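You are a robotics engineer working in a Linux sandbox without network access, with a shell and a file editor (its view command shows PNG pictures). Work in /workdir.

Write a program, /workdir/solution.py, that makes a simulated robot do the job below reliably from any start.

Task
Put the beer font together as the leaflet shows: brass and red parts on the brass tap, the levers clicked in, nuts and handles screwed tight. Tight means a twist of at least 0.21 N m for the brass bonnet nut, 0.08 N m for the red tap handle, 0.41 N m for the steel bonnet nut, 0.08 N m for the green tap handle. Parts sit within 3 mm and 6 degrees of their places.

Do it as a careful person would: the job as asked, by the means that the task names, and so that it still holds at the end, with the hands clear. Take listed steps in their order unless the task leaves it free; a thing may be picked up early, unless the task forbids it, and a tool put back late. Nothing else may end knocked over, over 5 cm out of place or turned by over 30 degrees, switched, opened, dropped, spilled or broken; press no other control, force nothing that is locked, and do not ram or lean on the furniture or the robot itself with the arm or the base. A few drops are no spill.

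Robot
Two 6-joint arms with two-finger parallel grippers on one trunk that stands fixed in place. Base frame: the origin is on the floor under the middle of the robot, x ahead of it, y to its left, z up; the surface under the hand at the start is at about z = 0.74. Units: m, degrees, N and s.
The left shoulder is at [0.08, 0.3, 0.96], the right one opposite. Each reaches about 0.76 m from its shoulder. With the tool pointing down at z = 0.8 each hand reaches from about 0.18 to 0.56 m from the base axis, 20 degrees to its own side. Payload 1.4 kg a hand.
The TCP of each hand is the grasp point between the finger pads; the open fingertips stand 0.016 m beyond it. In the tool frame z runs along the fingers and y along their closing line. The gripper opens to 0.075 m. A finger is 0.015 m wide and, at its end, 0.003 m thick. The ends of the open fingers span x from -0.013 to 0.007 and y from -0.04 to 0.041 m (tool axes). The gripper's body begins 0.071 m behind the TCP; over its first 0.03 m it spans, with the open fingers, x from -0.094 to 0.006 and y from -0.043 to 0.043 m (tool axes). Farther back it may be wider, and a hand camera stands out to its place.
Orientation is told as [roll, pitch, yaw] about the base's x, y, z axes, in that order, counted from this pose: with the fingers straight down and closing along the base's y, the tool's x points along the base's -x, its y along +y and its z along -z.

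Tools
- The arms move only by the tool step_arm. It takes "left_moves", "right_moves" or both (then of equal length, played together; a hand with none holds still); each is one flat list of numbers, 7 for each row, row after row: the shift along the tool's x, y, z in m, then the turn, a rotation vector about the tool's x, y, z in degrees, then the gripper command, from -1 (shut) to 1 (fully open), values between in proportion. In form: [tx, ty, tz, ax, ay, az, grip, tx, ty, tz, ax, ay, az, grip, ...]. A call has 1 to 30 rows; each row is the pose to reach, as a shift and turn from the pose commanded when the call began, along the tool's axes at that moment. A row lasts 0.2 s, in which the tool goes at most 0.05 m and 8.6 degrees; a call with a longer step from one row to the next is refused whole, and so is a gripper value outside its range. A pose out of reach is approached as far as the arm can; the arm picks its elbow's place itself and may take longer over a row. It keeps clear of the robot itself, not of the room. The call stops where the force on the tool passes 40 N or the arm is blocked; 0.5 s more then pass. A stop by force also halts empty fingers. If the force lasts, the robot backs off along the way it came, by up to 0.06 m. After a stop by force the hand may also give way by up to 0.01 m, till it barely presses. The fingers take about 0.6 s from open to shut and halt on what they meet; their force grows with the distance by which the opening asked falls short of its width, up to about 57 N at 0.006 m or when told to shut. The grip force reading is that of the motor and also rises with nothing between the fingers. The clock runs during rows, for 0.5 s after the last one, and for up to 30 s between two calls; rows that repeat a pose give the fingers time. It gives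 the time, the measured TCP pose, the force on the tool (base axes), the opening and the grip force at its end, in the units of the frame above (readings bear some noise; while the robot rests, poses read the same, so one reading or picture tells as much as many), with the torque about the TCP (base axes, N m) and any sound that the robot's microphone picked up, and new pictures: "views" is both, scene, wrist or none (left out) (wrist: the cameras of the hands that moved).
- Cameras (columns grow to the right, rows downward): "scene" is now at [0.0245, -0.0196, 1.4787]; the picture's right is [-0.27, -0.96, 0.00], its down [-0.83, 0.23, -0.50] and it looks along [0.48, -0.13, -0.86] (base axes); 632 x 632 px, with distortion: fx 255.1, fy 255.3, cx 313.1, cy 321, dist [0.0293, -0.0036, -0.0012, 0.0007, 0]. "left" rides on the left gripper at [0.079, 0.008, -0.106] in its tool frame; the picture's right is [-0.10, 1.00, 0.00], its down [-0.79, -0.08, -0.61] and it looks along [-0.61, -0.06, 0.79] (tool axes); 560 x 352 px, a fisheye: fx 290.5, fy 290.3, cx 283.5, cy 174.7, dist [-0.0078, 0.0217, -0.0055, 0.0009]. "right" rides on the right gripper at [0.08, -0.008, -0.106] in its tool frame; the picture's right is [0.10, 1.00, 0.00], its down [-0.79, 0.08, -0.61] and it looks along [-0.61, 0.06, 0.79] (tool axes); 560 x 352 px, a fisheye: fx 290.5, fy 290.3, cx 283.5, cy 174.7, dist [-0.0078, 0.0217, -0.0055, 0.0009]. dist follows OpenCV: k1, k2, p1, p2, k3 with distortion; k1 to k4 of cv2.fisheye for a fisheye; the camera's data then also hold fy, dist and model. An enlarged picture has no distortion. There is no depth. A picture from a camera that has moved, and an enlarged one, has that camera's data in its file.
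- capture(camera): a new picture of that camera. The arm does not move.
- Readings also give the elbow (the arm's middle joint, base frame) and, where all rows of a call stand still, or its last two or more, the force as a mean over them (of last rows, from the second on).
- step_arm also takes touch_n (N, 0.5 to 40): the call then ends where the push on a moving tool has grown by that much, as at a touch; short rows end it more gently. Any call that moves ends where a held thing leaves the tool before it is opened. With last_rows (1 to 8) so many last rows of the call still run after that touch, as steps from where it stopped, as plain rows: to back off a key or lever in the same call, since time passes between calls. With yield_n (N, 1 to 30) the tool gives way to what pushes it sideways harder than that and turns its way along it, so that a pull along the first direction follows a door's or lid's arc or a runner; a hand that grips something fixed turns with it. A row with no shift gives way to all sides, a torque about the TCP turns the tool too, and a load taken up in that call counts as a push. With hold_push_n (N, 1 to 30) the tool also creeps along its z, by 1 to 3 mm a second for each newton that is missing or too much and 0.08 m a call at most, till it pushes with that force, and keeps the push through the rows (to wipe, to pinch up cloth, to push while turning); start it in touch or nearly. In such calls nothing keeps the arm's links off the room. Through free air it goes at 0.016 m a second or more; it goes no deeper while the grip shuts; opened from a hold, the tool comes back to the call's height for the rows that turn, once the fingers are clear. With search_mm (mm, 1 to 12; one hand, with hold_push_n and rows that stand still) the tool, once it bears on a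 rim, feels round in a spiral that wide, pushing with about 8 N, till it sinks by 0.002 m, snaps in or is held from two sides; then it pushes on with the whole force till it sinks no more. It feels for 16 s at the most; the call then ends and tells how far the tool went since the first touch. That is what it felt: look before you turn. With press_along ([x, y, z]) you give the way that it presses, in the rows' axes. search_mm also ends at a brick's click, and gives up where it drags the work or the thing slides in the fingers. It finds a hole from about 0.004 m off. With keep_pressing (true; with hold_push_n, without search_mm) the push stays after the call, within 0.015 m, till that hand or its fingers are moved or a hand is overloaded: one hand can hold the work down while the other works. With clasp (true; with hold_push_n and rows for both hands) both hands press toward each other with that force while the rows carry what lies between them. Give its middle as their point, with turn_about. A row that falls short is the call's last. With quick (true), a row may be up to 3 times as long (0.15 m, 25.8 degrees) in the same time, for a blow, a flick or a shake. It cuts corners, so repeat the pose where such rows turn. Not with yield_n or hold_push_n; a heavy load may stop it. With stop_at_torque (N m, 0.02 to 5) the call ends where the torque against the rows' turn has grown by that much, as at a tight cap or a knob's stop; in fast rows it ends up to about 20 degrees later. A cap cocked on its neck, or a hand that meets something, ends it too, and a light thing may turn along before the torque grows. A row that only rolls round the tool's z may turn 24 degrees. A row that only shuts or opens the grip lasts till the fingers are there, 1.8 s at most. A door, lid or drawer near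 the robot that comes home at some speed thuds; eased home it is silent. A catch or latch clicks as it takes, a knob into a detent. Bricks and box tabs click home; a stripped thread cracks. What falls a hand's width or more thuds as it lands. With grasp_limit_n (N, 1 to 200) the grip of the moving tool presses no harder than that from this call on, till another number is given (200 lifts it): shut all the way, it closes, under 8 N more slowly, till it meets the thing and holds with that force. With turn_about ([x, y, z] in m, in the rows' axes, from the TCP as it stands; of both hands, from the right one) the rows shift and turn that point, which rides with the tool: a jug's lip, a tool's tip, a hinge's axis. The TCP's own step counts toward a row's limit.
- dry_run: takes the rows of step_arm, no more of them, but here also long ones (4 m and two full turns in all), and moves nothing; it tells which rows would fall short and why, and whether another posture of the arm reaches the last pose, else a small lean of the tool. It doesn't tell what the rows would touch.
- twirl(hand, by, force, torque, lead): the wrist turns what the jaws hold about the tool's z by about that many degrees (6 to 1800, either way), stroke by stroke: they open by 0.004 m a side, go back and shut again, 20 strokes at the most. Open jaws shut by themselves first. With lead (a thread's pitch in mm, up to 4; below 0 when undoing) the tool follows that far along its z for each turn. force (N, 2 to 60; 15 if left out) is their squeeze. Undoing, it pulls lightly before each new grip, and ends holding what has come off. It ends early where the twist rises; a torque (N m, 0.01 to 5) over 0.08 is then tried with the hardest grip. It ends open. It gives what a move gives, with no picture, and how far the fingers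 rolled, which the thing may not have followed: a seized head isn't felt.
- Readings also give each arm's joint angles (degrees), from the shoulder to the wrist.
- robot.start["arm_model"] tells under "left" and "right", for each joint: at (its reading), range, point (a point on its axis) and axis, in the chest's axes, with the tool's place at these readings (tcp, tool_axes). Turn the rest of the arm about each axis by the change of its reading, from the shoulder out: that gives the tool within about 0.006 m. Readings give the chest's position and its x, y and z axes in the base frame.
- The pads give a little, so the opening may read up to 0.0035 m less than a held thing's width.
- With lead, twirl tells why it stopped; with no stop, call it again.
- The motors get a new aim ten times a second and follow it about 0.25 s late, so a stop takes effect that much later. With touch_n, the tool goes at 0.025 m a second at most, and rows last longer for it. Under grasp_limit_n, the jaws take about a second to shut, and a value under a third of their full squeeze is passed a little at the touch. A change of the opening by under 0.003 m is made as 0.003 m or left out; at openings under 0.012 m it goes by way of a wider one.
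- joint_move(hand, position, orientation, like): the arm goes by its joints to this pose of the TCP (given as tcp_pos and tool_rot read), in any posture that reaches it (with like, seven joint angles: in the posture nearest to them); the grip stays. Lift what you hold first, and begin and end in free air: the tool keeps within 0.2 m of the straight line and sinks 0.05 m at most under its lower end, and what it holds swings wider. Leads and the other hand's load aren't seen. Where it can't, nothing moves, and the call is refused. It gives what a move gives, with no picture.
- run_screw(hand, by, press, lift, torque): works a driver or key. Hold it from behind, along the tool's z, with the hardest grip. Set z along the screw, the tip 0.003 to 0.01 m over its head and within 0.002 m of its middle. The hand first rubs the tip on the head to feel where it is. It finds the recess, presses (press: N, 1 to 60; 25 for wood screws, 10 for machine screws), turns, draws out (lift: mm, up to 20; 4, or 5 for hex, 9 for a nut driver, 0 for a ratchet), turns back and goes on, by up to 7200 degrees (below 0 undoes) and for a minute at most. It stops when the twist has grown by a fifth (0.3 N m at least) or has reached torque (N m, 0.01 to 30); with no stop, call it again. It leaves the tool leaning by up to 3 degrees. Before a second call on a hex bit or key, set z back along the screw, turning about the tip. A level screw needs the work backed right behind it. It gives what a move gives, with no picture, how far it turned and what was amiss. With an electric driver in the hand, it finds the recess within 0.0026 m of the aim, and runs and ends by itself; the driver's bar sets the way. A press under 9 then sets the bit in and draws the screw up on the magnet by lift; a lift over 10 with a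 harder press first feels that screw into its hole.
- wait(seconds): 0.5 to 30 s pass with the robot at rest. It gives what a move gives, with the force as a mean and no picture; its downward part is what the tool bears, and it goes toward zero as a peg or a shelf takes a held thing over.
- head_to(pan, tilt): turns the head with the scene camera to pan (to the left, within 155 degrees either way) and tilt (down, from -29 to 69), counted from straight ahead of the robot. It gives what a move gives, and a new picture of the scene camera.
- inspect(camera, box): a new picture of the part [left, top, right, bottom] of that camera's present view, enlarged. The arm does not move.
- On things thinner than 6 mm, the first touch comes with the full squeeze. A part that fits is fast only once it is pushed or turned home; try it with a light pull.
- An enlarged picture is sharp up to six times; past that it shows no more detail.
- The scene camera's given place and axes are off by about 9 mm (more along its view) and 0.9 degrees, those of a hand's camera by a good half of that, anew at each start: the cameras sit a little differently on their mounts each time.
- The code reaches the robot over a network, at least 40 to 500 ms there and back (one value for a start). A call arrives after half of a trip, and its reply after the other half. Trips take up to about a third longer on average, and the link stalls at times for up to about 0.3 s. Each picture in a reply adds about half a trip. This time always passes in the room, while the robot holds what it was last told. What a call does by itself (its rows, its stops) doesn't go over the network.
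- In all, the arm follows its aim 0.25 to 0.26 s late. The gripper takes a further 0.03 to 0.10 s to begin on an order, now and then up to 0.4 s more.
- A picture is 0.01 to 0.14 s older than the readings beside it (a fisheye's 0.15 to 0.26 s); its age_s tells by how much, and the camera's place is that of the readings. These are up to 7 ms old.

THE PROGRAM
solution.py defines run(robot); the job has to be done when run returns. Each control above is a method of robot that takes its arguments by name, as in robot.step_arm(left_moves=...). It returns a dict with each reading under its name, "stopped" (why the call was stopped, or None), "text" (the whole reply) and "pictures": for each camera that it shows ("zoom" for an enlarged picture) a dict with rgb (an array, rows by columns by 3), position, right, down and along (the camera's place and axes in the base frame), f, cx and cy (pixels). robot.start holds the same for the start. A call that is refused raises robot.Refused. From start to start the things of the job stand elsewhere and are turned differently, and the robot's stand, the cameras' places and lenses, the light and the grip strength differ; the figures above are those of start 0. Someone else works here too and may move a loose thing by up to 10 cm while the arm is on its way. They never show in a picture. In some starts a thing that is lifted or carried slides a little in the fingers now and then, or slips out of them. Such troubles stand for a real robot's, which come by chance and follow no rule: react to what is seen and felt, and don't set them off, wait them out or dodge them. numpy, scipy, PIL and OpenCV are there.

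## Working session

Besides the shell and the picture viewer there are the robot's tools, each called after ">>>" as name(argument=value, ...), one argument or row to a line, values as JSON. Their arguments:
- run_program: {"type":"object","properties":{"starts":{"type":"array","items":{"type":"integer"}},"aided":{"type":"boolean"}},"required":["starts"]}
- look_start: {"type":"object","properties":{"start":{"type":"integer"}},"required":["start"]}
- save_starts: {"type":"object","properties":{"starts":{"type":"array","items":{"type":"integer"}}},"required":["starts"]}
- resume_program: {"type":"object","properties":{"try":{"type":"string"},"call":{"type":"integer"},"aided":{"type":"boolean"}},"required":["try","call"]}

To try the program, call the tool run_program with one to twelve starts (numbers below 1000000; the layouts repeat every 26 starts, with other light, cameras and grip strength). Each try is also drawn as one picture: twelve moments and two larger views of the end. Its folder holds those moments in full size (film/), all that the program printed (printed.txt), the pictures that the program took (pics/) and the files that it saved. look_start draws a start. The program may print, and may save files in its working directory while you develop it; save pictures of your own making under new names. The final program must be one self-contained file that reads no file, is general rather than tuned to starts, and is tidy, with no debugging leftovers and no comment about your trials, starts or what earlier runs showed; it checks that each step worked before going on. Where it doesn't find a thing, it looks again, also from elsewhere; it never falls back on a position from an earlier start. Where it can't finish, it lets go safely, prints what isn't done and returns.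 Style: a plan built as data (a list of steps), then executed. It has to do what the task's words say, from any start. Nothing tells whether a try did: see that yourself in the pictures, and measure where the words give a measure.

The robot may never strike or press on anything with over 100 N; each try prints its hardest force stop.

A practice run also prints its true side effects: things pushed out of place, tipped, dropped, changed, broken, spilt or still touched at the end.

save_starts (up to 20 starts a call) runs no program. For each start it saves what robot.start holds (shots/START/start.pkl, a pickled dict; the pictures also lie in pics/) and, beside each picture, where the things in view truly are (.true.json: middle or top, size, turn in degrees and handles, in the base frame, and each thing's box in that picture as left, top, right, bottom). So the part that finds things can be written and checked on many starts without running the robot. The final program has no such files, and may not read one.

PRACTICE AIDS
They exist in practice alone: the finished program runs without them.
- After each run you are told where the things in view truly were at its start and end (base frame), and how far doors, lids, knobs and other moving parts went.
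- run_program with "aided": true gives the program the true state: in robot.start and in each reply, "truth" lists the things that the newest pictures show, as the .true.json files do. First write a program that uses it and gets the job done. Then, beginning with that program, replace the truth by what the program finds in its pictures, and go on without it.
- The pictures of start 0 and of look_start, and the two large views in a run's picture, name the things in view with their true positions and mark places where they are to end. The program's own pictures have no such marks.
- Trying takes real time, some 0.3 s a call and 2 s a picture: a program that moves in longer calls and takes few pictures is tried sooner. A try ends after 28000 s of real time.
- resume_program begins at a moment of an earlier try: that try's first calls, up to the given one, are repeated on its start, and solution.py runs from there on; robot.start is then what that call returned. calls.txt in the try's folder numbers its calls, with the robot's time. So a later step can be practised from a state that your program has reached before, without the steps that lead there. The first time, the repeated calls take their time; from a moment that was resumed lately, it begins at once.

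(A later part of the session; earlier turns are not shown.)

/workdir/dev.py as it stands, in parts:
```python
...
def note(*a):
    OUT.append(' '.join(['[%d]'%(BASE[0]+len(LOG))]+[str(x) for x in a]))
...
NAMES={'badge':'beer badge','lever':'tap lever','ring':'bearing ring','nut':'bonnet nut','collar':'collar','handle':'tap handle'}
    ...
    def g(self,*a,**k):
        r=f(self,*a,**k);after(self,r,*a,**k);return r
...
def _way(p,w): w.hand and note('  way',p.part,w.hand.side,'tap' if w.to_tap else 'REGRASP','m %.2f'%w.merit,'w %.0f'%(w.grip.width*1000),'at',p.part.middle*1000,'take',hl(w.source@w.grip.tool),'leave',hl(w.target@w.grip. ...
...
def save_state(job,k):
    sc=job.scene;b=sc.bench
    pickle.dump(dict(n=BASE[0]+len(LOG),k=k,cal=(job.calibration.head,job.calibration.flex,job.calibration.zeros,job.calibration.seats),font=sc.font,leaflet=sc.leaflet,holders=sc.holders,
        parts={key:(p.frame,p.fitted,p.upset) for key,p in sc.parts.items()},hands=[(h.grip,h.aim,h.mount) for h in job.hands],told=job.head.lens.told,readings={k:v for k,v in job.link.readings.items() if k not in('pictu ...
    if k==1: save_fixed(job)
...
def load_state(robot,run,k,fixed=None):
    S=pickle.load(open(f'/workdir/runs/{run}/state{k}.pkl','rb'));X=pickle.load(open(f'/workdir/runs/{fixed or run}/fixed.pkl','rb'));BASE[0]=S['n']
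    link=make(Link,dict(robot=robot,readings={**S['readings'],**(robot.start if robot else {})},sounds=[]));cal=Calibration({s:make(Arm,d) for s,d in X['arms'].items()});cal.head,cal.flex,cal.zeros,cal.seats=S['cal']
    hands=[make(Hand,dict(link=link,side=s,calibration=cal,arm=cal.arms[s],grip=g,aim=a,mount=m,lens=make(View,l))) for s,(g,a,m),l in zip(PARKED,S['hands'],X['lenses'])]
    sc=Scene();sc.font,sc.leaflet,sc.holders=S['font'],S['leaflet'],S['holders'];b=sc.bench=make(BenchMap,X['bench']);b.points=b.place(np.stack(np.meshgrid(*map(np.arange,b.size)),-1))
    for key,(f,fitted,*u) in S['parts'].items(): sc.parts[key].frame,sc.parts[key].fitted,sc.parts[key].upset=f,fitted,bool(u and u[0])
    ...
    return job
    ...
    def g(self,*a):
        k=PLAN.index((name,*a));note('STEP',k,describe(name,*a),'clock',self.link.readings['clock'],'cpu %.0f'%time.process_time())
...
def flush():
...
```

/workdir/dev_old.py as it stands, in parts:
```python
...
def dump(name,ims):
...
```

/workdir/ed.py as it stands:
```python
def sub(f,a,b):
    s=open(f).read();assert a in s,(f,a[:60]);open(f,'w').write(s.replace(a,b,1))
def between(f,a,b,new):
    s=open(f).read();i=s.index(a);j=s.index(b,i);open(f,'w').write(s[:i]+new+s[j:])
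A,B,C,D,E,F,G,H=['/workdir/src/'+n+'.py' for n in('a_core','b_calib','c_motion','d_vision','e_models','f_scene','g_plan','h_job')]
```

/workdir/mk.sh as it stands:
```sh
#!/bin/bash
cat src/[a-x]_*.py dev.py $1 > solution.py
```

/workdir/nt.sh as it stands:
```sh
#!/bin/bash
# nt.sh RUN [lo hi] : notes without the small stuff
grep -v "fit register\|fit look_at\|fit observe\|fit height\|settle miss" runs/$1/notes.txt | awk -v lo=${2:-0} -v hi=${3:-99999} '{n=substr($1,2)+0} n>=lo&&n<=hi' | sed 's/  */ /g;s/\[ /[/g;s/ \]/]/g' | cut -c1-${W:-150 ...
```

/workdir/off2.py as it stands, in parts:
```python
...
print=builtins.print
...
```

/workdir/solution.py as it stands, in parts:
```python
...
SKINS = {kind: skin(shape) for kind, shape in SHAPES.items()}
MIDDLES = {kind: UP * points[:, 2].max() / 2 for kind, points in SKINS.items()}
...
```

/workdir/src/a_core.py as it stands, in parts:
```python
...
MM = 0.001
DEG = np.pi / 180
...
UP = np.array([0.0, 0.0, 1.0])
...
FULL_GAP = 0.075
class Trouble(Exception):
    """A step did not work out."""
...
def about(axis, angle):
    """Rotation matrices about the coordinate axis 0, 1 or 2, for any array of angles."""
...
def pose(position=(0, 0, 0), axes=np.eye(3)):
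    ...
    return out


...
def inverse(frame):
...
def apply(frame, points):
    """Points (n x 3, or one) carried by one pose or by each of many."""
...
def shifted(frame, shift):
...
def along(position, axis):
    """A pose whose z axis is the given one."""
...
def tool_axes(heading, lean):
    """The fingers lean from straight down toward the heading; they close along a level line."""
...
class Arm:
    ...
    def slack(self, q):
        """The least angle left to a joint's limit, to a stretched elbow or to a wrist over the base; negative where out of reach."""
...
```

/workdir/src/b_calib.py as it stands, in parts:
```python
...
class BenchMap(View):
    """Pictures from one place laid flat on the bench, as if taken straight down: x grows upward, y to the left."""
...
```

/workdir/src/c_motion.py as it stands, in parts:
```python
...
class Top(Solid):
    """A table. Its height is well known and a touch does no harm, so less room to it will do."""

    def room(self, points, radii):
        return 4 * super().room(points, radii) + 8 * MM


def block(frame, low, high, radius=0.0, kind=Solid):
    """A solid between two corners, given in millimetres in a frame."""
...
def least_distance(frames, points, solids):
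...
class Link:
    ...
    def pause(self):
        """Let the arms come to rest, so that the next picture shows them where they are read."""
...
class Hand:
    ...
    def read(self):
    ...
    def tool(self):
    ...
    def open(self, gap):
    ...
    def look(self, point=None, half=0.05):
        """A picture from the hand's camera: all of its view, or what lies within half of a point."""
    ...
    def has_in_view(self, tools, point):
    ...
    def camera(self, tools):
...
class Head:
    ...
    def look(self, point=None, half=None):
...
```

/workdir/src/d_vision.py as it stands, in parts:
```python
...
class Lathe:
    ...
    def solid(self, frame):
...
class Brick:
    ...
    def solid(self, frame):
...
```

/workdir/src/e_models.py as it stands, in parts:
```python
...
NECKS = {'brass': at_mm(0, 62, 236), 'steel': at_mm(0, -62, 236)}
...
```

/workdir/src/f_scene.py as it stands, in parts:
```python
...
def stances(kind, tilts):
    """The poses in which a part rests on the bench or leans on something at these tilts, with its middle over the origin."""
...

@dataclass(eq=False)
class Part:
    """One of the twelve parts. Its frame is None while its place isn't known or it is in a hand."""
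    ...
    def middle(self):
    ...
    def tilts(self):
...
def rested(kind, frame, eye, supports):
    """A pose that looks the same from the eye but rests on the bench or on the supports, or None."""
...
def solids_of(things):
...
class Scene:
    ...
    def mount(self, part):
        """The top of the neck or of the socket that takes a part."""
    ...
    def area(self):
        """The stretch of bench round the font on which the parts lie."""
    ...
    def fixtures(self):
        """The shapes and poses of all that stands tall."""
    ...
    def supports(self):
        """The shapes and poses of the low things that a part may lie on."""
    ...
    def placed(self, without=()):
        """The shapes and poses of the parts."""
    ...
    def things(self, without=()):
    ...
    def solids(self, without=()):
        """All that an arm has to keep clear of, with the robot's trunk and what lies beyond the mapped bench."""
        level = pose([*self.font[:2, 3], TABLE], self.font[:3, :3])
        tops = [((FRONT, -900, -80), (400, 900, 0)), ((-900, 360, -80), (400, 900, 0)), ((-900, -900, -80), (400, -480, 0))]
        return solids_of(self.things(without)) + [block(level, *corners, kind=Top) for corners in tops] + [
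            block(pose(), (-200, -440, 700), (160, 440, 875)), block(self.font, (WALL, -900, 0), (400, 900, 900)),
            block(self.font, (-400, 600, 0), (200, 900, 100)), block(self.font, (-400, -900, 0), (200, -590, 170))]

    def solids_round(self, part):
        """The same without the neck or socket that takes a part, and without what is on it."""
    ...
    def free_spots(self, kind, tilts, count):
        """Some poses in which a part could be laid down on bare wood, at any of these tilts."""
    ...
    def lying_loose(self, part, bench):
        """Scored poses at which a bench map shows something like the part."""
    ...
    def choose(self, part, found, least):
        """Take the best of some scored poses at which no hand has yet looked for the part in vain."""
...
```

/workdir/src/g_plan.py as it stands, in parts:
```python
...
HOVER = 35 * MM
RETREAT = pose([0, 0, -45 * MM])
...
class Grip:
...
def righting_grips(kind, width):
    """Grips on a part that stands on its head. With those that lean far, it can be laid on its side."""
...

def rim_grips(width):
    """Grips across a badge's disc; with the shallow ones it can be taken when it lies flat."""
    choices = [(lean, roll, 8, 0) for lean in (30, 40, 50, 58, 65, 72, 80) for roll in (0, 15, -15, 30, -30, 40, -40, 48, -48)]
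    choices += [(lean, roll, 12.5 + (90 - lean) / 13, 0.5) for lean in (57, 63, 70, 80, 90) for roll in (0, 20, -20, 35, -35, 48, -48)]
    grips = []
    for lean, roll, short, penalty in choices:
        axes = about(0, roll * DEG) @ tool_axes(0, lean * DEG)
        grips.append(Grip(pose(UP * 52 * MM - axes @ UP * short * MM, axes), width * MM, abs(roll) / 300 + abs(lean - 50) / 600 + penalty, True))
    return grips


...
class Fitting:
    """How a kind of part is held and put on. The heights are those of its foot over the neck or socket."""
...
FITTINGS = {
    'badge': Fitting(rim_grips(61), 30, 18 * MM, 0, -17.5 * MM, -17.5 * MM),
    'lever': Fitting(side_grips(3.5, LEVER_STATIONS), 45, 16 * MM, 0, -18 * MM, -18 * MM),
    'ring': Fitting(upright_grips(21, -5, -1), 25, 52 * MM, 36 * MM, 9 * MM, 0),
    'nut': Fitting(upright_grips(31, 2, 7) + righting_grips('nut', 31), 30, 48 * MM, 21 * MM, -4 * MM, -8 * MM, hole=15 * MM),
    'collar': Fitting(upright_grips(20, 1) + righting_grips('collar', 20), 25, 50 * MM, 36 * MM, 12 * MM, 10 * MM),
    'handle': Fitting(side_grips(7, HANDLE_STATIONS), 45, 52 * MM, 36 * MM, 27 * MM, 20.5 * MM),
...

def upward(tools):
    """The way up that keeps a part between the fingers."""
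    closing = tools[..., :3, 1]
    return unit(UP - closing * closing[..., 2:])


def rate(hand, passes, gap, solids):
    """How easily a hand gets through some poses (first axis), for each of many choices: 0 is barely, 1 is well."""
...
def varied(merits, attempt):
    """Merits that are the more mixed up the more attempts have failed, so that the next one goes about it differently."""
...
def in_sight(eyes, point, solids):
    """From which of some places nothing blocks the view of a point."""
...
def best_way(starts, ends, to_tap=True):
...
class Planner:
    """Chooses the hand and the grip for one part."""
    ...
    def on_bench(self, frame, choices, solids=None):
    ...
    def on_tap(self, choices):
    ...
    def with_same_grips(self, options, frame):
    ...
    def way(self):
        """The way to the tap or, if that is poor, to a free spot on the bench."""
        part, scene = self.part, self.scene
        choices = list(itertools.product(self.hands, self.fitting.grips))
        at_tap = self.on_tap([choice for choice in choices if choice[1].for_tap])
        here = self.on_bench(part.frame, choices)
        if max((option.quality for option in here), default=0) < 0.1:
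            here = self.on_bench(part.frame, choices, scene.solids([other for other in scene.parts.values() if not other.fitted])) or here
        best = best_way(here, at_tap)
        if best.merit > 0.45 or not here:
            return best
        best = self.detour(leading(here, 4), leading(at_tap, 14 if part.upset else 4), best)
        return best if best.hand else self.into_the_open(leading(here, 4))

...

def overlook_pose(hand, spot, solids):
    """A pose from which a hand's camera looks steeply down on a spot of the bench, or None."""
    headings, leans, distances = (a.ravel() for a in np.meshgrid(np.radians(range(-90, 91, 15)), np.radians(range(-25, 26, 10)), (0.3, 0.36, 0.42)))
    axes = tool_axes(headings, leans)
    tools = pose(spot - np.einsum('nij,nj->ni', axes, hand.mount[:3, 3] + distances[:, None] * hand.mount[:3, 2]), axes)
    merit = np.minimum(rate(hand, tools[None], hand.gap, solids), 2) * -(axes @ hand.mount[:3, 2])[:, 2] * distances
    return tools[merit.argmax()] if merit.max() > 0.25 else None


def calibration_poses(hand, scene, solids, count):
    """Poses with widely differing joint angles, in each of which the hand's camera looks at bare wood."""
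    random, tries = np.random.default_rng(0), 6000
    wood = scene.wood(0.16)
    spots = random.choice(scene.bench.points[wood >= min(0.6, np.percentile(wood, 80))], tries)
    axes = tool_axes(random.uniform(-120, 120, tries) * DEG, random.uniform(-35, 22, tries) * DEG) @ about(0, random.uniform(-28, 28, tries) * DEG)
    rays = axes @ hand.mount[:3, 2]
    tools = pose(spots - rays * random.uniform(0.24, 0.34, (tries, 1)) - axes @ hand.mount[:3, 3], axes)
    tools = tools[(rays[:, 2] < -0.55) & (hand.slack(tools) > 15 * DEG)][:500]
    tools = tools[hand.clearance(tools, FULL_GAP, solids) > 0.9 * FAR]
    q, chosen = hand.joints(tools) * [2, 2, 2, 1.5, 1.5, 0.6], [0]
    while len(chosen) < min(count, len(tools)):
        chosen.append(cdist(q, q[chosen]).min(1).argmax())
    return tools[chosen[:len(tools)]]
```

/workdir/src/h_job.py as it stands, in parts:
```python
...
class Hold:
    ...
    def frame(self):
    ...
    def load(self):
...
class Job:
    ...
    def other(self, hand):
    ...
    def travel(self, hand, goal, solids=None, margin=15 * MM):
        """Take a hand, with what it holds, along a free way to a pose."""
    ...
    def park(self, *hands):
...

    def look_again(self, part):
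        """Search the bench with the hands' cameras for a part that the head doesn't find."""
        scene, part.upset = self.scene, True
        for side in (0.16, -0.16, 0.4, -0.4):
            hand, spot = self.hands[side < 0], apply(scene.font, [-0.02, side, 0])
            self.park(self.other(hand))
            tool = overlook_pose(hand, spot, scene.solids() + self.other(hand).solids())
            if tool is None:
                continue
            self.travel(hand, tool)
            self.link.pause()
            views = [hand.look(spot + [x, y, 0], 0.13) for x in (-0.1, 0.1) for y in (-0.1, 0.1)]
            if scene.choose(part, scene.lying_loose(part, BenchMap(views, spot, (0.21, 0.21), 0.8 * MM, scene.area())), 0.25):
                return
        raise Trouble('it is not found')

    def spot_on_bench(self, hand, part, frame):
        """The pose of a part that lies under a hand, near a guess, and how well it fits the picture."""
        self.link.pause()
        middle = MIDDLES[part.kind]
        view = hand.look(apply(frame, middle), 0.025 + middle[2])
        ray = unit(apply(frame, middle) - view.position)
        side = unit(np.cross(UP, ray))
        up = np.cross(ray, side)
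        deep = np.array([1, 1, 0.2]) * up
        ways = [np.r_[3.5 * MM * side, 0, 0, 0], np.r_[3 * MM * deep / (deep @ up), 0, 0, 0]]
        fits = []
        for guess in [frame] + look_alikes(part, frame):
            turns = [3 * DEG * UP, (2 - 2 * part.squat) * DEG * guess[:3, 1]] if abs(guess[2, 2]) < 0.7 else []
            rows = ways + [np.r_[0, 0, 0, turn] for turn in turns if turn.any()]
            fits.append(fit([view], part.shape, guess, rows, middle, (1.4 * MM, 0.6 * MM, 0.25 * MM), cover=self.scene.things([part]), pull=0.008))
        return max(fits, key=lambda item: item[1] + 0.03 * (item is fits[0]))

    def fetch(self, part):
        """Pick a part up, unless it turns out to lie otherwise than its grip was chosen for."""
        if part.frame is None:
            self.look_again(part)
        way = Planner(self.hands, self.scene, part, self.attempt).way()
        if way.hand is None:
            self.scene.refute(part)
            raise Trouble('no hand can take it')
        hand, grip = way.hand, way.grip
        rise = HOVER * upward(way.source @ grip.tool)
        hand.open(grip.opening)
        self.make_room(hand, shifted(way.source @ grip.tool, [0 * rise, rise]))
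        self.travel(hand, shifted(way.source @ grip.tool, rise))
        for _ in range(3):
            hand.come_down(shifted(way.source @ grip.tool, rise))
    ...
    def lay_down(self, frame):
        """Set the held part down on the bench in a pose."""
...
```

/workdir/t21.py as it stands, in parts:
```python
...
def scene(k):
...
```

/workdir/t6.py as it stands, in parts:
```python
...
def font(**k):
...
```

```bash
cd /workdir; cat > t65.py <<'X'
exec(open('off2.py').read())
for run in ('038_start4','038_start7','038_start8','038_start10','038_start11','038_start12'):
    job=load_state(None,run,1);sc=job.scene;print(run,sc.font[:3,3]*1000)
    for tap in NECKS:
        p=sc.parts['badge',tap];P=Planner(job.hands,sc,p)
        o=P.on_tap([(h,g) for h in job.hands for g in P.fitting.grips if g.penalty>=0.5])
        def d(g):
            z=g.tool[:3,2];return '%.0f/%.0f'%(np.degrees(np.arcsin(z[0])),np.degrees(np.arcsin(g.tool[2,1])))
        print('  ',tap,' '.join('%s%s:%.2f'%(x.hand.side[0],d(x.grip),x.quality) for x in sorted(o,key=lambda x:-x.quality)[:9]))
p=sc.parts['badge','brass'];P=Planner(job.hands,sc,p)
f=sc.free_spots('badge',[90],40)
best={}
for fr in f:
    for x in P.on_bench(fr,[(h,g) for h in job.hands for g in P.fitting.grips if g.penalty>=0.5]):
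        k=d(x.grip).split('/')[0];best[k]=max(best.get(k,0),x.quality)
print(len(f),best)
X
python3 t65.py
```

```text
038_start4 [476.3  23.2 740.7]
   brass l57/20:2.00 r57/35:1.89 l57/-35:1.89 l63/35:1.85 l63/-35:1.85 r63/35:1.85 l70/35:1.82 r70/35:1.82 l80/35:1.81
   steel r57/20:2.00 r63/-20:2.00 l57/-35:1.89 r57/35:1.89 l63/-35:1.85 r63/35:1.85 r63/-35:1.85 r70/35:1.82 r70/-35:1.82
038_start7 [587.7 -72.8 740.8]
   brass l70/-35:1.82 r63/35:1.52 l57/-48:1.43 r57/48:1.43 r80/-35:1.41 l63/-48:1.40 r63/48:1.40 l70/-48:1.37 r70/48:1.37
   steel r57/35:1.89 r63/35:1.85 r70/-35:1.82 r80/-35:1.81 r57/48:1.43 r63/48:1.40 r70/48:1.37 r70/-48:1.37 r80/48:1.33
038_start8 [ 528.9 -103.6  740.2]
   brass r57/35:1.89 l63/-35:1.85 l70/-35:1.82 r70/-35:1.82 l80/-35:1.81 r80/-35:1.81 l80/35:1.70 l57/-35:1.68 l57/-48:1.43
   steel r57/35:1.89 r57/-35:1.89 r63/-35:1.85 r70/-35:1.82 r80/-35:1.81 r57/48:1.43 r57/-48:1.43 r63/48:1.40 r63/-48:1.40
038_start10 [ 483.9 -129.2  738.3]
   brass r63/-20:2.00 r57/35:1.89 l57/-35:1.89 r57/-20:1.85 r63/35:1.85 l63/-35:1.85 r63/-35:1.85 l70/-35:1.82 r70/35:1.82
   steel r57/-20:2.00 r63/-20:2.00 r57/35:1.89 r57/-35:1.89 r63/35:1.85 r63/-35:1.85 r70/35:1.82 r70/-35:1.82 r80/-35:1.81
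038_start11 [535.5 -65.3 742.6]
   brass l57/-35:1.89 r57/35:1.89 l63/-35:1.85 r63/35:1.85 l80/35:1.81 r80/-35:1.81 l57/-48:1.43 r57/48:1.43 l63/-48:1.40
   steel r57/35:1.89 r63/35:1.85 r63/-35:1.85 r70/-35:1.82 r80/-35:1.81 r57/-20:1.47 r57/-48:1.43 r57/48:1.43 r63/-48:1.40
038_start12 [533.4 -45.7 739. ]
   brass l57/-35:1.89 r57/35:1.89 l63/-35:1.85 l70/-35:1.82 l80/35:1.81 r80/-35:1.81 l57/-48:1.43 r57/48:1.43 l63/-48:1.40
   steel r57/35:1.89 r63/-35:1.85 r70/-35:1.82 r80/-35:1.81 l70/-35:1.47 r57/48:1.43 l63/-48:1.40 r63/48:1.40 r63/-48:1.40
40 {'57': np.float64(0.49013027242832763), '63': np.float64(0.48735889280627764), '70': np.float64(0.48221868855873673), '80': np.float64(0.48082546717221886), '90': np.float64(0.4999999999999929)}
```

```bash
cd /workdir; cat > p8.py <<'X'
exec(open('ed.py').read())
between(G,'def rim_grips(','@dataclass\nclass Fitting','''def rim_grips(width, leans, rolls, short):
    """Grips across a badge's disc; short gives, for a lean, how far short of its middle the grasp point stays."""
    grips = []
    for lean, roll in itertools.product(leans, {way * roll for roll in rolls for way in (1, -1)}):
        axes = about(0, roll * DEG) @ tool_axes(0, lean * DEG)
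        grips.append(Grip(pose(UP * 52 * MM - axes @ UP * short(lean) * MM, axes), width * MM, abs(roll) / 300 + abs(lean - 50) / 600, True))
    return grips


''')
sub(G,"Fitting(rim_grips(61), 30,","Fitting(rim_grips(61, (30, 40, 50, 58, 65, 72, 80), (0, 15, 30, 40, 48), lambda lean: 8), 30,")
sub(G," + righting_grips('nut', 31)","");sub(G," + righting_grips('collar', 20)","")
sub(G,'''

def upward(tools):''','''# Further grips for parts that don't stand upright.
FALLEN_GRIPS = {
    'badge': rim_grips(61, (57, 63, 70, 80, 90), (0, 20, 35, 48), lambda lean: 13 + (90 - lean) / 13),
    'nut': righting_grips('nut', 31),
    'collar': righting_grips('collar', 20),
}


def upward(tools):''')
sub(G,"        choices = list(itertools.product(self.hands, self.fitting.grips))\n","        grips = self.fitting.grips + (FALLEN_GRIPS.get(part.kind, []) if part.frame[2, 2] < 0.7 else [])\n        choices = list(itertools.product(self.hands, grips))\n")
between(G,'def overlook_pose(','def calibration_poses','''def overlook_pose(hand, spot, solids, distance, slope):
    """A pose from which a hand's camera looks down on a spot of the bench from about this distance and at about this slope, and its merit."""
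    headings, leans, shares = (a.ravel() for a in np.meshgrid(np.radians(range(-120, 121, 15)), np.radians(range(-25, 36, 6)), (0.85, 1, 1.2)))
    axes = tool_axes(headings, leans)
    tools = pose(spot - np.einsum('nij,nj->ni', axes, hand.mount[:3, 3] + distance * shares[:, None] * hand.mount[:3, 2]), axes)
    slopes = np.arcsin(-(axes @ hand.mount[:3, 2])[:, 2])
    merit = np.minimum(rate(hand, tools[None], FULL_GAP, solids), 2) * (1 - abs(slopes - slope) - abs(shares - 1))
    merit *= in_sight(hand.camera(tools)[:, :3, 3], spot, solids)
    return tools[merit.argmax()], merit.max()


''')
between(H,'    def look_again(self, part):','    def spot_on_bench(','''    def overlook(self, spot, distance, slope, without=()):
        """Bring a hand's camera to bear on a spot of the bench. Returns that hand, or None."""
        self.park(*self.hands)
        for hand in self.hands[::1 if spot[1] > 0 else -1]:
            tool, merit = overlook_pose(hand, spot, self.scene.solids(without) + self.other(hand).solids(), distance, slope)
            if merit > 0.25:
                hand.open(FULL_GAP)
                self.travel(hand, tool)
                self.link.pause()
                return hand
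        return None

    def look_again(self, part):
        """Search the bench with the hands' cameras for a part that the head doesn't find."""
        scene, part.upset = self.scene, True
        for side in (0.16, -0.16, 0.4, -0.4):
            spot = apply(scene.font, [-0.02, side, 0])
            hand = self.overlook(spot, 0.36, 75 * DEG)
            if hand is None:
                continue
            views = [hand.look(spot + [x, y, 0], 0.13) for x in (-0.1, 0.1) for y in (-0.1, 0.1)]
            if scene.choose(part, scene.lying_loose(part, BenchMap(views, spot, (0.21, 0.21), 0.8 * MM, scene.area())), 0.25):
                return
        raise Trouble('it is not found')

''')
sub(H,'''    def fetch(self, part):
        """Pick a part up, unless it turns out to lie otherwise than its grip was chosen for."""
        if part.frame is None:
            self.look_again(part)
        way = Planner(self.hands, self.scene, part, self.attempt).way()
''','''    def fetch(self, part, way=None):
        """Pick a part up, unless it turns out to lie otherwise than its grip was chosen for."""
        if part.frame is None:
            self.look_again(part)
        way = way or Planner(self.hands, self.scene, part, self.attempt).way()
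''')
X
python3 p8.py
cat > e15.py <<'X'
def truth_now(job):
    job.head.look();return job.link.readings['truth']
def true_frame(job,part,old):
    t=[t for t in truth_now(job) if t['name']==f'{part.colour} {NAMES[part.kind]}'][0];return t
def main(robot):
    job=load_state(robot,'039_start4',99,'038_start4');sc=job.scene;rng=np.random.default_rng(1);SAVE=[]
    P=lambda k,t:sc.parts[k,t]
    def put(part,xy,tilt): part.frame=shifted(stances(part.kind,[tilt])[0],[xy[0]*MM,xy[1]*MM,0])
    put(P('nut','brass'),(483,329),0);put(P('nut','steel'),(310,-89),0);put(P('collar','brass'),(381,418),0);put(P('collar','steel'),(513,-163),180)
    put(P('ring','steel'),(359.6,-350.5),0);put(P('badge','brass'),(363,385),90);put(P('badge','steel'),(434,-340),90)
    look_alikes0=look_alikes
    for part in (P('collar','steel'),P('nut','steel'),P('collar','brass'),P('nut','brass')):
        for tilt in ((90,0,None) if part.frame[2,2]<0 else (90,180,None)):
            t=true_frame(job,part,0);note('NOW',part,t['centre'],t['yaw'],t['tilt'],part.middle*1000)
            for slope in(28,42,60):
                hand=job.overlook(part.middle,0.2,slope*DEG,[part])
                if hand is None: continue
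                v=hand.look(part.middle,0.025+MIDDLES[part.kind][2]);SAVE.append(dict(key=(part.kind,part.tap),frame=part.frame,view=v.__dict__,truth=t,slope=slope,parts={k:p.frame for k,p in sc.parts.items()}))
            pickle.dump(SAVE,open('looks.pkl','wb'));flush()
            if tilt is None: break
            pl=Planner(job.hands,sc,part);here=pl.on_bench(part.frame,list(itertools.product(job.hands,pl.fitting.grips+FALLEN_GRIPS[part.kind])))
            ways=[best_way(here,pl.with_same_grips(here,f),False) for f in sc.free_spots(part.kind,[tilt],25)]
            w=max(ways,key=lambda w:w.merit);_way(pl,w)
            if w.hand is None: note('no way');break
            try: job.fetch(part,w);job.lay_down(w.target);job.park(*job.hands)
            except Trouble as e: note('trouble',e);job.hold=None;break
    save_state(job,99)
X
./mk.sh e15.py
```

```text
(no output)
```

>>> resume_program(
  try="039_start4",
  call=234,
  aided=true,
)

```text
start 4: the program ran to its end; ended at 547 s after 96 calls; force stops 0; side effects: none; picture: runs/040_start4/film.png
truly, at the start (base frame, m): white bearing ring middle [0.332, 0.292, 0.767], turned 94.0 degrees; brass collar middle [0.319, 0.408, 0.745], turned -15.0 degrees; red beer badge middle [0.432, 0.254, 0.797], turned -108.0 degrees; white bearing ring middle [0.364, -0.231, 0.767], turned 94.0 degrees; steel collar middle [0.533, -0.268, 0.745], turned -128.0 degrees; green beer badge middle [0.446, -0.258, 0.797], turned -87.0 degrees; brass tap lever middle [0.369, 0.119, 0.749], turned 158.0 degrees; brass bonnet nut middle [0.525, 0.306, 0.749], turned 77.0 degrees; red tap handle middle [0.302, 0.145, 0.752], turned 86.0 degrees; steel tap lever middle [0.326, -0.223, 0.755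], turned 149.0 degrees; steel bonnet nut middle [0.302, -0.088, 0.749], turned -1.0 degrees; green tap handle middle [0.286, 0.006, 0.752], turned 143.0 degrees; red badge holder middle [0.442, 0.283, 0.755], turned -108.0 degrees; brass parts holder middle [0.333, 0.287, 0.757], turned -86.0 degrees; steel parts holder middle [0.365, -0.236, 0.757], turned -86.0 degrees; green badge holder middle [0.445, -0.228, 0.755], turned -87.0 degrees
truly, at the end (base frame, m): white bearing ring middle [0.384, 0.376, 0.748], turned 96.0 degrees; brass collar middle [0.398, 0.409, 0.745], turned -16.0 degrees; red beer badge middle [0.379, 0.374, 0.743], turned -138.0 degrees; white bearing ring middle [0.339, -0.33, 0.742], turned 94.0 degrees; steel collar middle [0.555, -0.201, 0.745], turned -131.0 degrees; green beer badge middle [0.421, -0.352, 0.743], turned -96.0 degrees; brass tap lever middle [0.369, 0.119, 0.749], turned 158.0 degrees; brass bonnet nut middle [0.501, 0.337, 0.749], turned -72.0 degrees; red tap handle middle [0.302, 0.145, 0.752], turned 86.0 degrees; steel tap lever middle [0.325, -0.223, 0.755], turned 150.0 degrees; steel bonnet nut middle [0.296, -0.347, 0.756], turned 159.0 degrees; green tap handle middle [0.286, 0.006, 0.752], turned 143.0 degrees; red badge holder middle [0.442, 0.283, 0.755], turned -108.0 degrees; brass parts holder middle [0.333, 0.287, 0.757], turned -86.0 degrees; brush strip middle [0.294, -0.612, 0.826], turned -90.0 degrees; brush strip middle [0.294, -0.664, 0.826], turned -90.0 degrees
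```

```bash
cd /workdir; W=170 ./nt.sh 040_start4
```

```text
[235] NOW steel collar [0.555, -0.201, 0.745] -131.0 0 [513. -163. 745.]
[249] no way
[250] NOW steel nut [0.307, -0.095, 0.749] -1.0 0 [310. -89. 749.]
[267] way steel nut right REGRASP m 0.74 w 31 at [310. -89. 749.] take head 60 lean 60 side 0 leave head -108 lean 31 side 10
[272] fit spot_on_bench 0.64 d [-0.3 0.1 -0.] r [0. 0. 0.] 0.2s
[275] squeeze 30 gap 31.5 F [-0.3 -0.1 -0.1] head 60 lean 60 side -0
[284] NOW steel nut [0.296, -0.347, 0.756] 159.0 90 [307.1 -348.2 756.]
[298] no way
[299] NOW brass collar [0.398, 0.409, 0.745] -16.0 0 [381. 418. 745.]
[314] no way
[315] NOW brass nut [0.501, 0.337, 0.749] -72.0 180 [483. 329. 749.]
[330] no way
[330] END clock None cpu 8
```

```bash
cd /workdir; cat > t66.py <<'X'
exec(open('off2.py').read())
note=lambda *a:None
kind,tilt=sys.argv[1],int(sys.argv[2])
rng=np.random.default_rng(0)
for run in ('038_start4','038_start7','038_start12'):
    job=load_state(None,run,1);sc=job.scene
    for k in range(4):
        p=sc.parts[kind,('brass','steel')[k%2]];keep=p.frame;p.frame=None;p.upset=True
        while True:
            f=shifted(rng.choice(stances(kind,[tilt])),apply(sc.font,[rng.uniform(-0.2,0.08),rng.uniform(-0.4,0.4),0])*[1,1,0])
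            f=rested(kind,f,f[:3,3]+UP*99,solids_of(sc.supports()))
            if f is not None and least_distance(shifted(f,UP*0.002)[None],SKINS[kind],solids_of(sc.fixtures()+sc.placed()))[0]>0 and abs(f[2,3]-stances(kind,[tilt])[0][2,3])<0.03: break
        p.frame=f;out=[str(np.round(apply(inverse(sc.font),p.middle)*1000).astype(int))];t=time.process_time()
        for n in range(5):
            w=Planner(job.hands,sc,p).way()
            if w.hand is None: out.append('NONE');break
            out.append('%s%.2f>%s'%(w.hand.side[0],w.merit,'tap' if w.to_tap else '%.0f'%np.degrees(np.arccos(w.target[2,2]))))
            if w.to_tap: break
            p.frame=w.target
        print(' '.join(out),'%.0fs'%(time.process_time()-t));p.frame=keep
X
for a in "nut 180" "collar 180"; do (echo $a; python3 t66.py $a) > "o_$(echo $a|tr -d ' ').txt" & done; wait; for a in "collar 90" "badge 90"; do (echo $a; python3 t66.py $a) > "o_$(echo $a|tr -d ' ').txt" & done; wait; paste o_nut180.txt o_collar180.txt | expand -t 60; paste o_collar90.txt o_badge90.txt | expand -t 60
```

```text
nut 180                                                     collar 180
[ -22 -184   22] r0.09>90 r1.07>tap 2s                      [ -22 -184   18] r0.09>180 r1.13>180 r1.13>180 r1.13>180 r1.13>180 17s
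[-189 -387    7] r1.10>90 r0.65>tap 5s                      [-189 -387    3] r1.12>180 r1.02>180 l0.72>90 l0.77>90 r1.07>tap 10s
[ 28 330   7] l0.82>180 l1.04>90 l0.93>tap 8s               [ 28 330   3] l0.33>90 l0.77>90 r1.07>tap 3s
[-30 184   7] r0.40>90 r1.07>tap 1s                         [-30 184   3] r0.59>180 r1.02>180 l0.72>90 l0.77>90 r1.07>tap 10s
[-48 348  22] l0.09>90 l0.93>tap 1s                         [-48 348  33] l1.13>90 l1.04>tap 1s
[   4 -259    7] r0.38>90 r0.98>tap 3s                      [   4 -259    3] r0.82>90 r0.92>tap 2s
[-192 -301    7] r1.15>90 r0.95>tap 1s                      [42 33  3] NONE 0s
[-12 118  31] l0.58>90 l0.95>tap 2s                         [-116  -62    3] l0.74>90 l0.96>tap 1s
[-28 -93  31] r0.09>90 r0.97>tap 2s                         [-192 -301    5] r1.12>90 r0.97>tap 0s
[ 79 385   9] l0.55>90 l1.03>tap 4s                         [-12 118  27] l0.56>90 l1.05>tap 3s
[ -7 -89  31] r0.09>90 r0.97>tap 2s                         [-28 -93  27] r0.09>90 r0.97>tap 1s
[-162  177    9] l1.15>90 r0.97>tap 1s                      [ 79 385   5] l0.54>90 l1.05>tap 3s
collar 90                                                   badge 90
[-124 -367    9] r1.05>tap 0s                               [-124 -367    2] r0.63>tap 1s
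[-195  251    9] l0.44>tap 5s                               [-195  251   10] NONE 1s
[-30 184   9] l0.16>tap 5s                                  [-30 184  13] NONE 1s
[-48 348   9] l1.07>90 r1.07>tap 1s                         [-48 348  13] l0.94>tap 1s
[-199  286    9] r0.04>90 r0.94>tap 1s                      [-199  286   16] NONE 1s
[-191  184    9] l0.46>tap 0s                               [-19  92  26] NONE 0s
[42 33 15] NONE 0s                                          [ 79 385   2] NONE 0s
[-165  136    9] r1.07>tap 0s                               [ -8 120  25] l0.29>90 l0.56>90 r0.63>tap 3s
[-19  92  32] NONE 0s                                       [ -91 -292   18] r0.14>tap 4s
[ 79 385  10] l0.50>tap 0s                                  [ 2 20 26] NONE 1s
[ -8 120  24] NONE 0s                                       [  62 -114    4] NONE 1s
[ -91 -292   10] NONE 0s                                    [-110   75   26] l0.41>90 r0.67>tap 2s/workdir/dev.py:47: RuntimeWarning: invalid value encountered in arccos
  def hl(T): return 'head %.0f lean %.0f side %.0f'%(np.degrees(np.arctan2(-T[0,1],T[1,1])),np.degrees(np.arccos(-T[2,2])),np.degrees(np.arcsin(T[2,1])))
```

```bash
cd /workdir; cat > p9.py <<'X'
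exec(open('ed.py').read())
sub(G,"@dataclass\nclass Grip:","@dataclass(eq=False)\nclass Grip:")
between(G,'@dataclass\nclass Option:','SIGHT = ','''@dataclass
class Option:
    """How well a hand can use a grip on a part whose frame is spun about its axis to suit them."""
    frame: np.ndarray
    quality: float


@dataclass
class Way:
    """A hand takes a part from source to target with one grip."""
    hand: Hand
    grip: Grip
    source: np.ndarray
    target: np.ndarray
    merit: float
    to_tap: bool


def best_of(ways):
    return max(ways, key=lambda way: way.merit, default=Way(None, None, None, None, 0, False))


def best_way(starts, ends, to_tap):
    """The best way between two places, each given by its options under the keys (hand, grip)."""
    pairs = [(*choice, start, ends[choice]) for choice, start in starts.items() if choice in ends]
    return best_of(Way(hand, grip, a.frame, b.frame, min(a.quality, b.quality, 1) * (1 - grip.penalty + 0.05 * (a.quality + b.quality)), to_tap)
                   for hand, grip, a, b in pairs)


def detour(starts, spots, prospects):
    """The best way to one of some spots, given the merit of going on from each."""
    ways = [best_way(starts, spot, False) for spot in spots]
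    for way, prospect in zip(ways, prospects):
        way.merit = min(way.merit, prospect) * (0.5 + 0.2 * min(prospect, 1))
    return best_of(ways)


def leading(options, count):
    """The best few choices of each hand."""
    ranked = sorted(options, key=lambda choice: -min(options[choice].quality, 1) * (1 - choice[1].penalty))
    return [choice for k, choice in enumerate(ranked) if sum(other[0] is choice[0] for other in ranked[:k]) < count]


class Planner:
    """Chooses the hand and the grip for one part."""

    def __init__(self, hands, scene, part, attempt=0):
        self.scene, self.part, self.fitting = scene, part, FITTINGS[part.kind]
        self.spins = pose(axes=about(2, np.radians([0] if part.kind == 'badge' else range(0, 360, 10))))
        self.solids = scene.solids([part])
        self.righting = FALLEN_GRIPS.get(part.kind, []) if part.frame[2, 2] < 0.7 else []
        choices = list(itertools.product(hands, self.fitting.grips + self.righting))
        self.favours = dict(zip(choices, varied(np.ones(len(choices)), max(attempt - 1, 0))))

    def bench_passes(self, tools):
        return np.array([shifted(tools, share * HOVER * upward(tools)) for share in (0, 0.5, 1)])

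    def tap_passes(self, tools):
        released = shifted(tools, UP * self.fitting.release)
        return np.array([released, released @ RETREAT, shifted(tools, UP * self.fitting.ready)])

    def options(self, frame, choices, passes, solids, heights):
        """Those of some pairs of a hand and a grip that can be used on the part in a pose, each with its best spin.

        From the last of its passes, the hand's camera should see the part's axis from the first height to the second.
        """
        frames = (frame if self.part.kind == 'badge' else along(frame[:3, 3], frame[:3, 2])) @ self.spins
        (low, high), found = apply(frame, np.outer(heights, UP)), {}
        for hand, grip in choices:
            tools, favour = frames @ grip.tool, self.favours[hand, grip]
            usable = np.flatnonzero((abs(tools[:, 2, 1]) < 0.75) & (tools[:, 2, 2] < 0.5) & (hand.slack(tools) > 0))
            if len(usable):
                way = passes(tools[usable])
                quality = rate(hand, way, grip.opening, solids)
                quality *= np.where(in_sight(hand.camera(way[-1])[:, :3, 3], high, solids) & hand.has_in_view(way[-1], low), 1, 0.4)
                best = np.argmax(np.minimum(quality, 1.5) * (1 - 0.8 * abs(tools[usable, 2, 1])) + 0.02 * quality)
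                if quality[best] > 0:
                    found[hand, grip] = Option(frames[usable[best]], favour * min(quality[best], 2 * favour ** 3))
        return found

    def on_bench(self, frame, choices, solids=None):
        return self.options(frame, choices, self.bench_passes, solids or self.solids, [MIDDLES[self.part.kind][2]] * 2)

    def on_tap(self, choices):
        heights = self.fitting.entry - 20 * MM, self.fitting.ready + MIDDLES[self.part.kind][2]
        return self.options(self.scene.mount(self.part), choices, self.tap_passes, self.scene.solids_round(self.part), heights)

    def way(self):
        """The way to the tap or, if that is poor, the first leg of one that leads over one or two free spots on the bench."""
        part, scene = self.part, self.scene
        at_tap = self.on_tap([choice for choice in self.favours if choice[1].for_tap])
        here = self.on_bench(part.frame, self.favours)
        if max((option.quality for option in here.values()), default=0) < 0.1:
            here = self.on_bench(part.frame, self.favours, scene.solids([other for other in scene.parts.values() if not other.fitted])) or here
        direct = best_way(here, at_tap, True)
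        if direct.merit > 0.45 or not here:
            return direct
        choices = leading(here, 4) + leading(at_tap, 14 if self.righting else 4) + [choice for choice in self.favours if choice[1] in self.righting]
        spots = [self.on_bench(frame, dict.fromkeys(choices)) for frame in scene.free_spots(part.kind, part.tilts if part.squat else part.tilts[:1], 75)]
        prospects = [best_way(spot, at_tap, True).merit for spot in spots]
        prospects = [max(prospect, detour(spot, spots, prospects).merit) for spot, prospect in zip(spots, prospects)]
        return best_of([direct, detour(here, spots, prospects)])


''')
sub(H,"        if way.hand is None:\n            self.scene.refute","        if not way.merit:\n            self.scene.refute")
X
python3 p9.py; sed -i 's/if w.hand is None: out/if not w.merit: out/' t66.py
for a in "nut 180" "collar 180"; do (echo $a; python3 t66.py $a) > "o_$(echo $a|tr -d ' ').txt" 2>/dev/null & done; wait; for a in "collar 90" "badge 90"; do (echo $a; python3 t66.py $a) > "o_$(echo $a|tr -d ' ').txt" 2>/dev/null & done; wait; paste o_nut180.txt o_collar180.txt | expand -t 60; paste o_collar90.txt o_badge90.txt | expand -t 60
```

```text
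nut 180                                                     collar 180
[ -22 -184   22] l0.06>90 l0.99>tap 9s                      [ -22 -184   18] r0.06>90 r1.07>tap 7s
[-189 -387    7] r0.50>90 r1.03>tap 9s                      [-189 -387    3] r0.48>90 r0.75>90 r1.07>tap 13s
[ 28 330   7] l0.42>180 l0.69>90 l0.99>tap 17s              [ 28 330   3] l0.20>180 r0.48>90 r0.75>90 r1.07>tap 20s
[-30 184   7] r0.29>90 r0.97>tap 10s                        [-30 184   3] r0.28>90 r1.07>tap 7s
[-48 348  22] l0.08>180 r0.75>90 r1.07>tap 12s              [-48 348  33] l0.48>180 r0.74>90 r1.06>tap 9s
[   4 -259    7] r0.51>180 r0.77>90 r1.10>tap 14s           [   4 -259    3] r0.49>180 r0.75>90 r1.07>tap 9s
[-192 -301    7] r0.75>90 r1.07>tap 6s                      [42 33  3] NONE 0s
[-12 118  31] l0.38>180 r0.77>90 r1.10>tap 13s              [-116  -62    3] r0.52>90 r1.07>tap 5s
[-28 -93  31] r0.06>90 r0.94>tap 8s                         [-192 -301    5] r0.68>90 r0.98>tap 6s
[ 79 385   9] l0.45>90 l0.99>tap 8s                         [-12 118  27] l0.49>90 l1.04>tap 6s
[ -7 -89  31] r0.06>90 r0.94>tap 9s                         [-28 -93  27] r0.06>90 r0.98>tap 6s
[-162  177    9] r0.69>90 l0.99>tap 8s                      [ 79 385   5] l0.47>180 l0.73>90 l1.04>tap 12s
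collar 90                                                   badge 90
[-124 -367    9] r1.05>tap 0s                               [-124 -367    2] r0.63>tap 1s
[-195  251    9] l0.44>tap 6s                               [-195  251   10] NONE 1s
[-30 184   9] l0.16>tap 7s                                  [-30 184  13] NONE 1s
[-48 348   9] l0.75>90 r1.07>tap 7s                         [-48 348  13] l0.94>tap 1s
[-199  286    9] r0.02>90 r0.92>tap 5s                      [-199  286   16] NONE 1s
[-191  184    9] l0.46>tap 0s                               [-19  92  26] NONE 0s
[42 33 15] NONE 0s                                          [ 79 385   2] NONE 0s
[-165  136    9] r1.07>tap 0s                               [ -8 120  25] l0.17>90 l0.35>90 r0.63>tap 12s
[-19  92  32] NONE 0s                                       [ -91 -292   18] r0.14>tap 10s
[ 79 385  10] l0.50>tap 0s                                  [ 2 20 26] NONE 1s
[ -8 120  24] NONE 0s                                       [  62 -114    4] NONE 1s
[ -91 -292   10] NONE 0s                                    [-110   75   26] l0.28>90 r0.62>tap 10s
```

```bash
cd /workdir; python3 - <<'X'
exec(open('ed.py').read())
sub(F,'''        return solids_of(self.things(without)) + [block(level, *corners, kind=Top) for corners in tops] + [
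''','''        tops = [block(level, *corners, kind=Top) for corners in tops] + [Top(solid.frame, solid.half) for solid in solids_of(self.supports()[:1])]
        return solids_of(self.fixtures() + self.supports()[1:] + self.placed(without)) + tops + [
''')
sub(C,'"""A table. Its height','"""A table or the base of the font. Its height')
X
cat >> dev.py <<'X'
def truth_now(job):
    job.head.look();return job.link.readings['truth']
def truth_map(run):
    """affine map true -> map frame, from the first survey"""
    S=pickle.load(open(f'/workdir/runs/{run}/state1.pkl','rb'));L=pickle.load(open(f'/workdir/runs/{run}/log.pkl','rb'))[:S['n']];T={}
    for d in L[-12:]:
        for t in d.get('truth',[]): T[t['name']]=t
    a,b=[],[]
    for (k,tap),(f,*_) in S['parts'].items():
        p=Part(k,tap,f)
        if k!='ring' and f is not None: a.append([*T[f'{p.colour} {NAMES[k]}']['centre'][:2],1]);b.append(p.middle[:2])
    return np.linalg.lstsq(np.array(a),np.array(b),rcond=None)[0]
def set_true(job,part,M,truth):
    c=[t for t in truth if t['name']==f'{part.colour} {NAMES[part.kind]}'];c.sort(key=lambda t:-t['centre'][1]*(1 if part.tap=='brass' else -1));t=c[0]
    xy=np.r_[t['centre'][:2],1]@M;tilt=min((0,90,180),key=lambda a:abs(a-t['tilt']))
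    if part.frame is not None and abs(np.degrees(np.arccos(part.frame[2,2]))-tilt)<20: part.frame=shifted(part.frame,np.r_[xy-part.middle[:2],0])
    else: part.frame=shifted(stances(part.kind,[tilt])[0],[*xy,0])
    return t
X
cat > e15.py <<'X'
def main(robot):
    job=load_state(robot,'039_start4',99,'038_start4');sc=job.scene;SAVE=[];M=truth_map('038_start4')
    P=lambda k,t:sc.parts[k,t];T=truth_now(job)
    for p in sc.parts.values():
        if p.frame is None: t=set_true(job,p,M,T);p.upset=True;note(p,t['centre'],t['tilt'])
    for part in (P('collar','steel'),P('nut','steel'),P('collar','brass'),P('nut','brass')):
        done=set()
        for n in range(6):
            job.park(*job.hands);t=set_true(job,part,M,truth_now(job));note('NOW',part,t['centre'],t['yaw'],t['tilt'],part.middle*1000)
            now=min((0,90,180),key=lambda a:abs(a-t['tilt']))
            for slope in(28,42,60) if now not in done or now==90 else ():
                hand=job.overlook(part.middle,0.2,slope*DEG,[part])
                if hand is None: continue
                v=hand.look(part.middle,0.025+MIDDLES[part.kind][2]);SAVE.append(dict(key=(part.kind,part.tap),frame=part.frame,view=v.__dict__,truth=t,slope=slope,parts={k:p.frame for k,p in sc.parts.items()}))
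            done.add(now);pickle.dump(SAVE,open('looks.pkl','wb'));flush()
            if len(done)==3: break
            pl=Planner(job.hands,sc,part);pl.favours=dict.fromkeys(itertools.product(job.hands,pl.fitting.grips+FALLEN_GRIPS[part.kind]),1.0);here=pl.on_bench(part.frame,pl.favours)
            for tilt in ([90,now] if now!=90 else [a for a in(180,0) if a not in done]+[90]):
                w=best_of(best_way(here,pl.on_bench(f,here),False) for f in sc.free_spots(part.kind,[tilt],40))
                if w.merit>0.2: break
            _way(pl,w)
            if not w.merit: note('no way');break
            try:
                part.upset=False;job.fetch(part,w);job.lay_down(w.target)
            except Trouble as e: note('trouble',e);job.hold=None;break
            sc.refuted.append((None,None))
    job.park(*job.hands);save_state(job,99)
X
./mk.sh e15.py
```

```text
(no output)
```

>>> resume_program(
  try="039_start4",
  call=234,
  aided=true,
)

```text
start 4: the program ran to its end; ended at 1240 s after 407 calls; force stops 0; side effects: bf brass nut on the floor; bf steel collar on the floor; picture: runs/041_start4/film.png
truly, at the start (base frame, m): white bearing ring middle [0.332, 0.292, 0.767], turned 94.0 degrees; brass collar middle [0.319, 0.408, 0.745], turned -15.0 degrees; red beer badge middle [0.432, 0.254, 0.797], turned -108.0 degrees; white bearing ring middle [0.364, -0.231, 0.767], turned 94.0 degrees; steel collar middle [0.533, -0.268, 0.745], turned -128.0 degrees; green beer badge middle [0.446, -0.258, 0.797], turned -87.0 degrees; brass tap lever middle [0.369, 0.119, 0.749], turned 158.0 degrees; brass bonnet nut middle [0.525, 0.306, 0.749], turned 77.0 degrees; red tap handle middle [0.302, 0.145, 0.752], turned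 86.0 degrees; steel tap lever middle [0.326, -0.223, 0.755], turned 149.0 degrees; steel bonnet nut middle [0.302, -0.088, 0.749], turned -1.0 degrees; green tap handle middle [0.286, 0.006, 0.752], turned 143.0 degrees; red badge holder middle [0.442, 0.283, 0.755], turned -108.0 degrees; brass parts holder middle [0.333, 0.287, 0.757], turned -86.0 degrees; steel parts holder middle [0.365, -0.236, 0.757], turned -86.0 degrees; green badge holder middle [0.445, -0.228, 0.755], turned -87.0 degrees
truly, at the end (base frame, m): white bearing ring middle [0.384, 0.376, 0.748], turned 96.0 degrees; brass collar middle [0.358, -0.086, 0.745], turned 112.0 degrees; red beer badge middle [0.379, 0.374, 0.743], turned -138.0 degrees; white bearing ring middle [0.339, -0.33, 0.742], turned 94.0 degrees; steel collar middle [0.231, -0.236, 0.005], turned 143.0 degrees; green beer badge middle [0.421, -0.352, 0.743], turned -96.0 degrees; brass tap lever middle [0.369, 0.119, 0.749], turned 158.0 degrees; brass bonnet nut middle [0.522, -0.218, 0.009], turned 113.0 degrees; red tap handle middle [0.302, 0.145, 0.752], turned 86.0 degrees; steel tap lever middle [0.325, -0.223, 0.755], turned 150.0 degrees; steel bonnet nut middle [0.395, -0.467, 0.749], turned 24.0 degrees; green tap handle middle [0.286, 0.006, 0.752], turned 143.0 degrees; brush strip middle [0.294, -0.612, 0.826], turned -90.0 degrees; brush strip middle [0.294, -0.664, 0.826], turned -90.0 degrees; brush strip middle [0.294, -0.716, 0.826], turned -90.0 degrees; folded teal t-shirt middle [0.207, 0.701, 0.79], turned -90.0 degrees
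```

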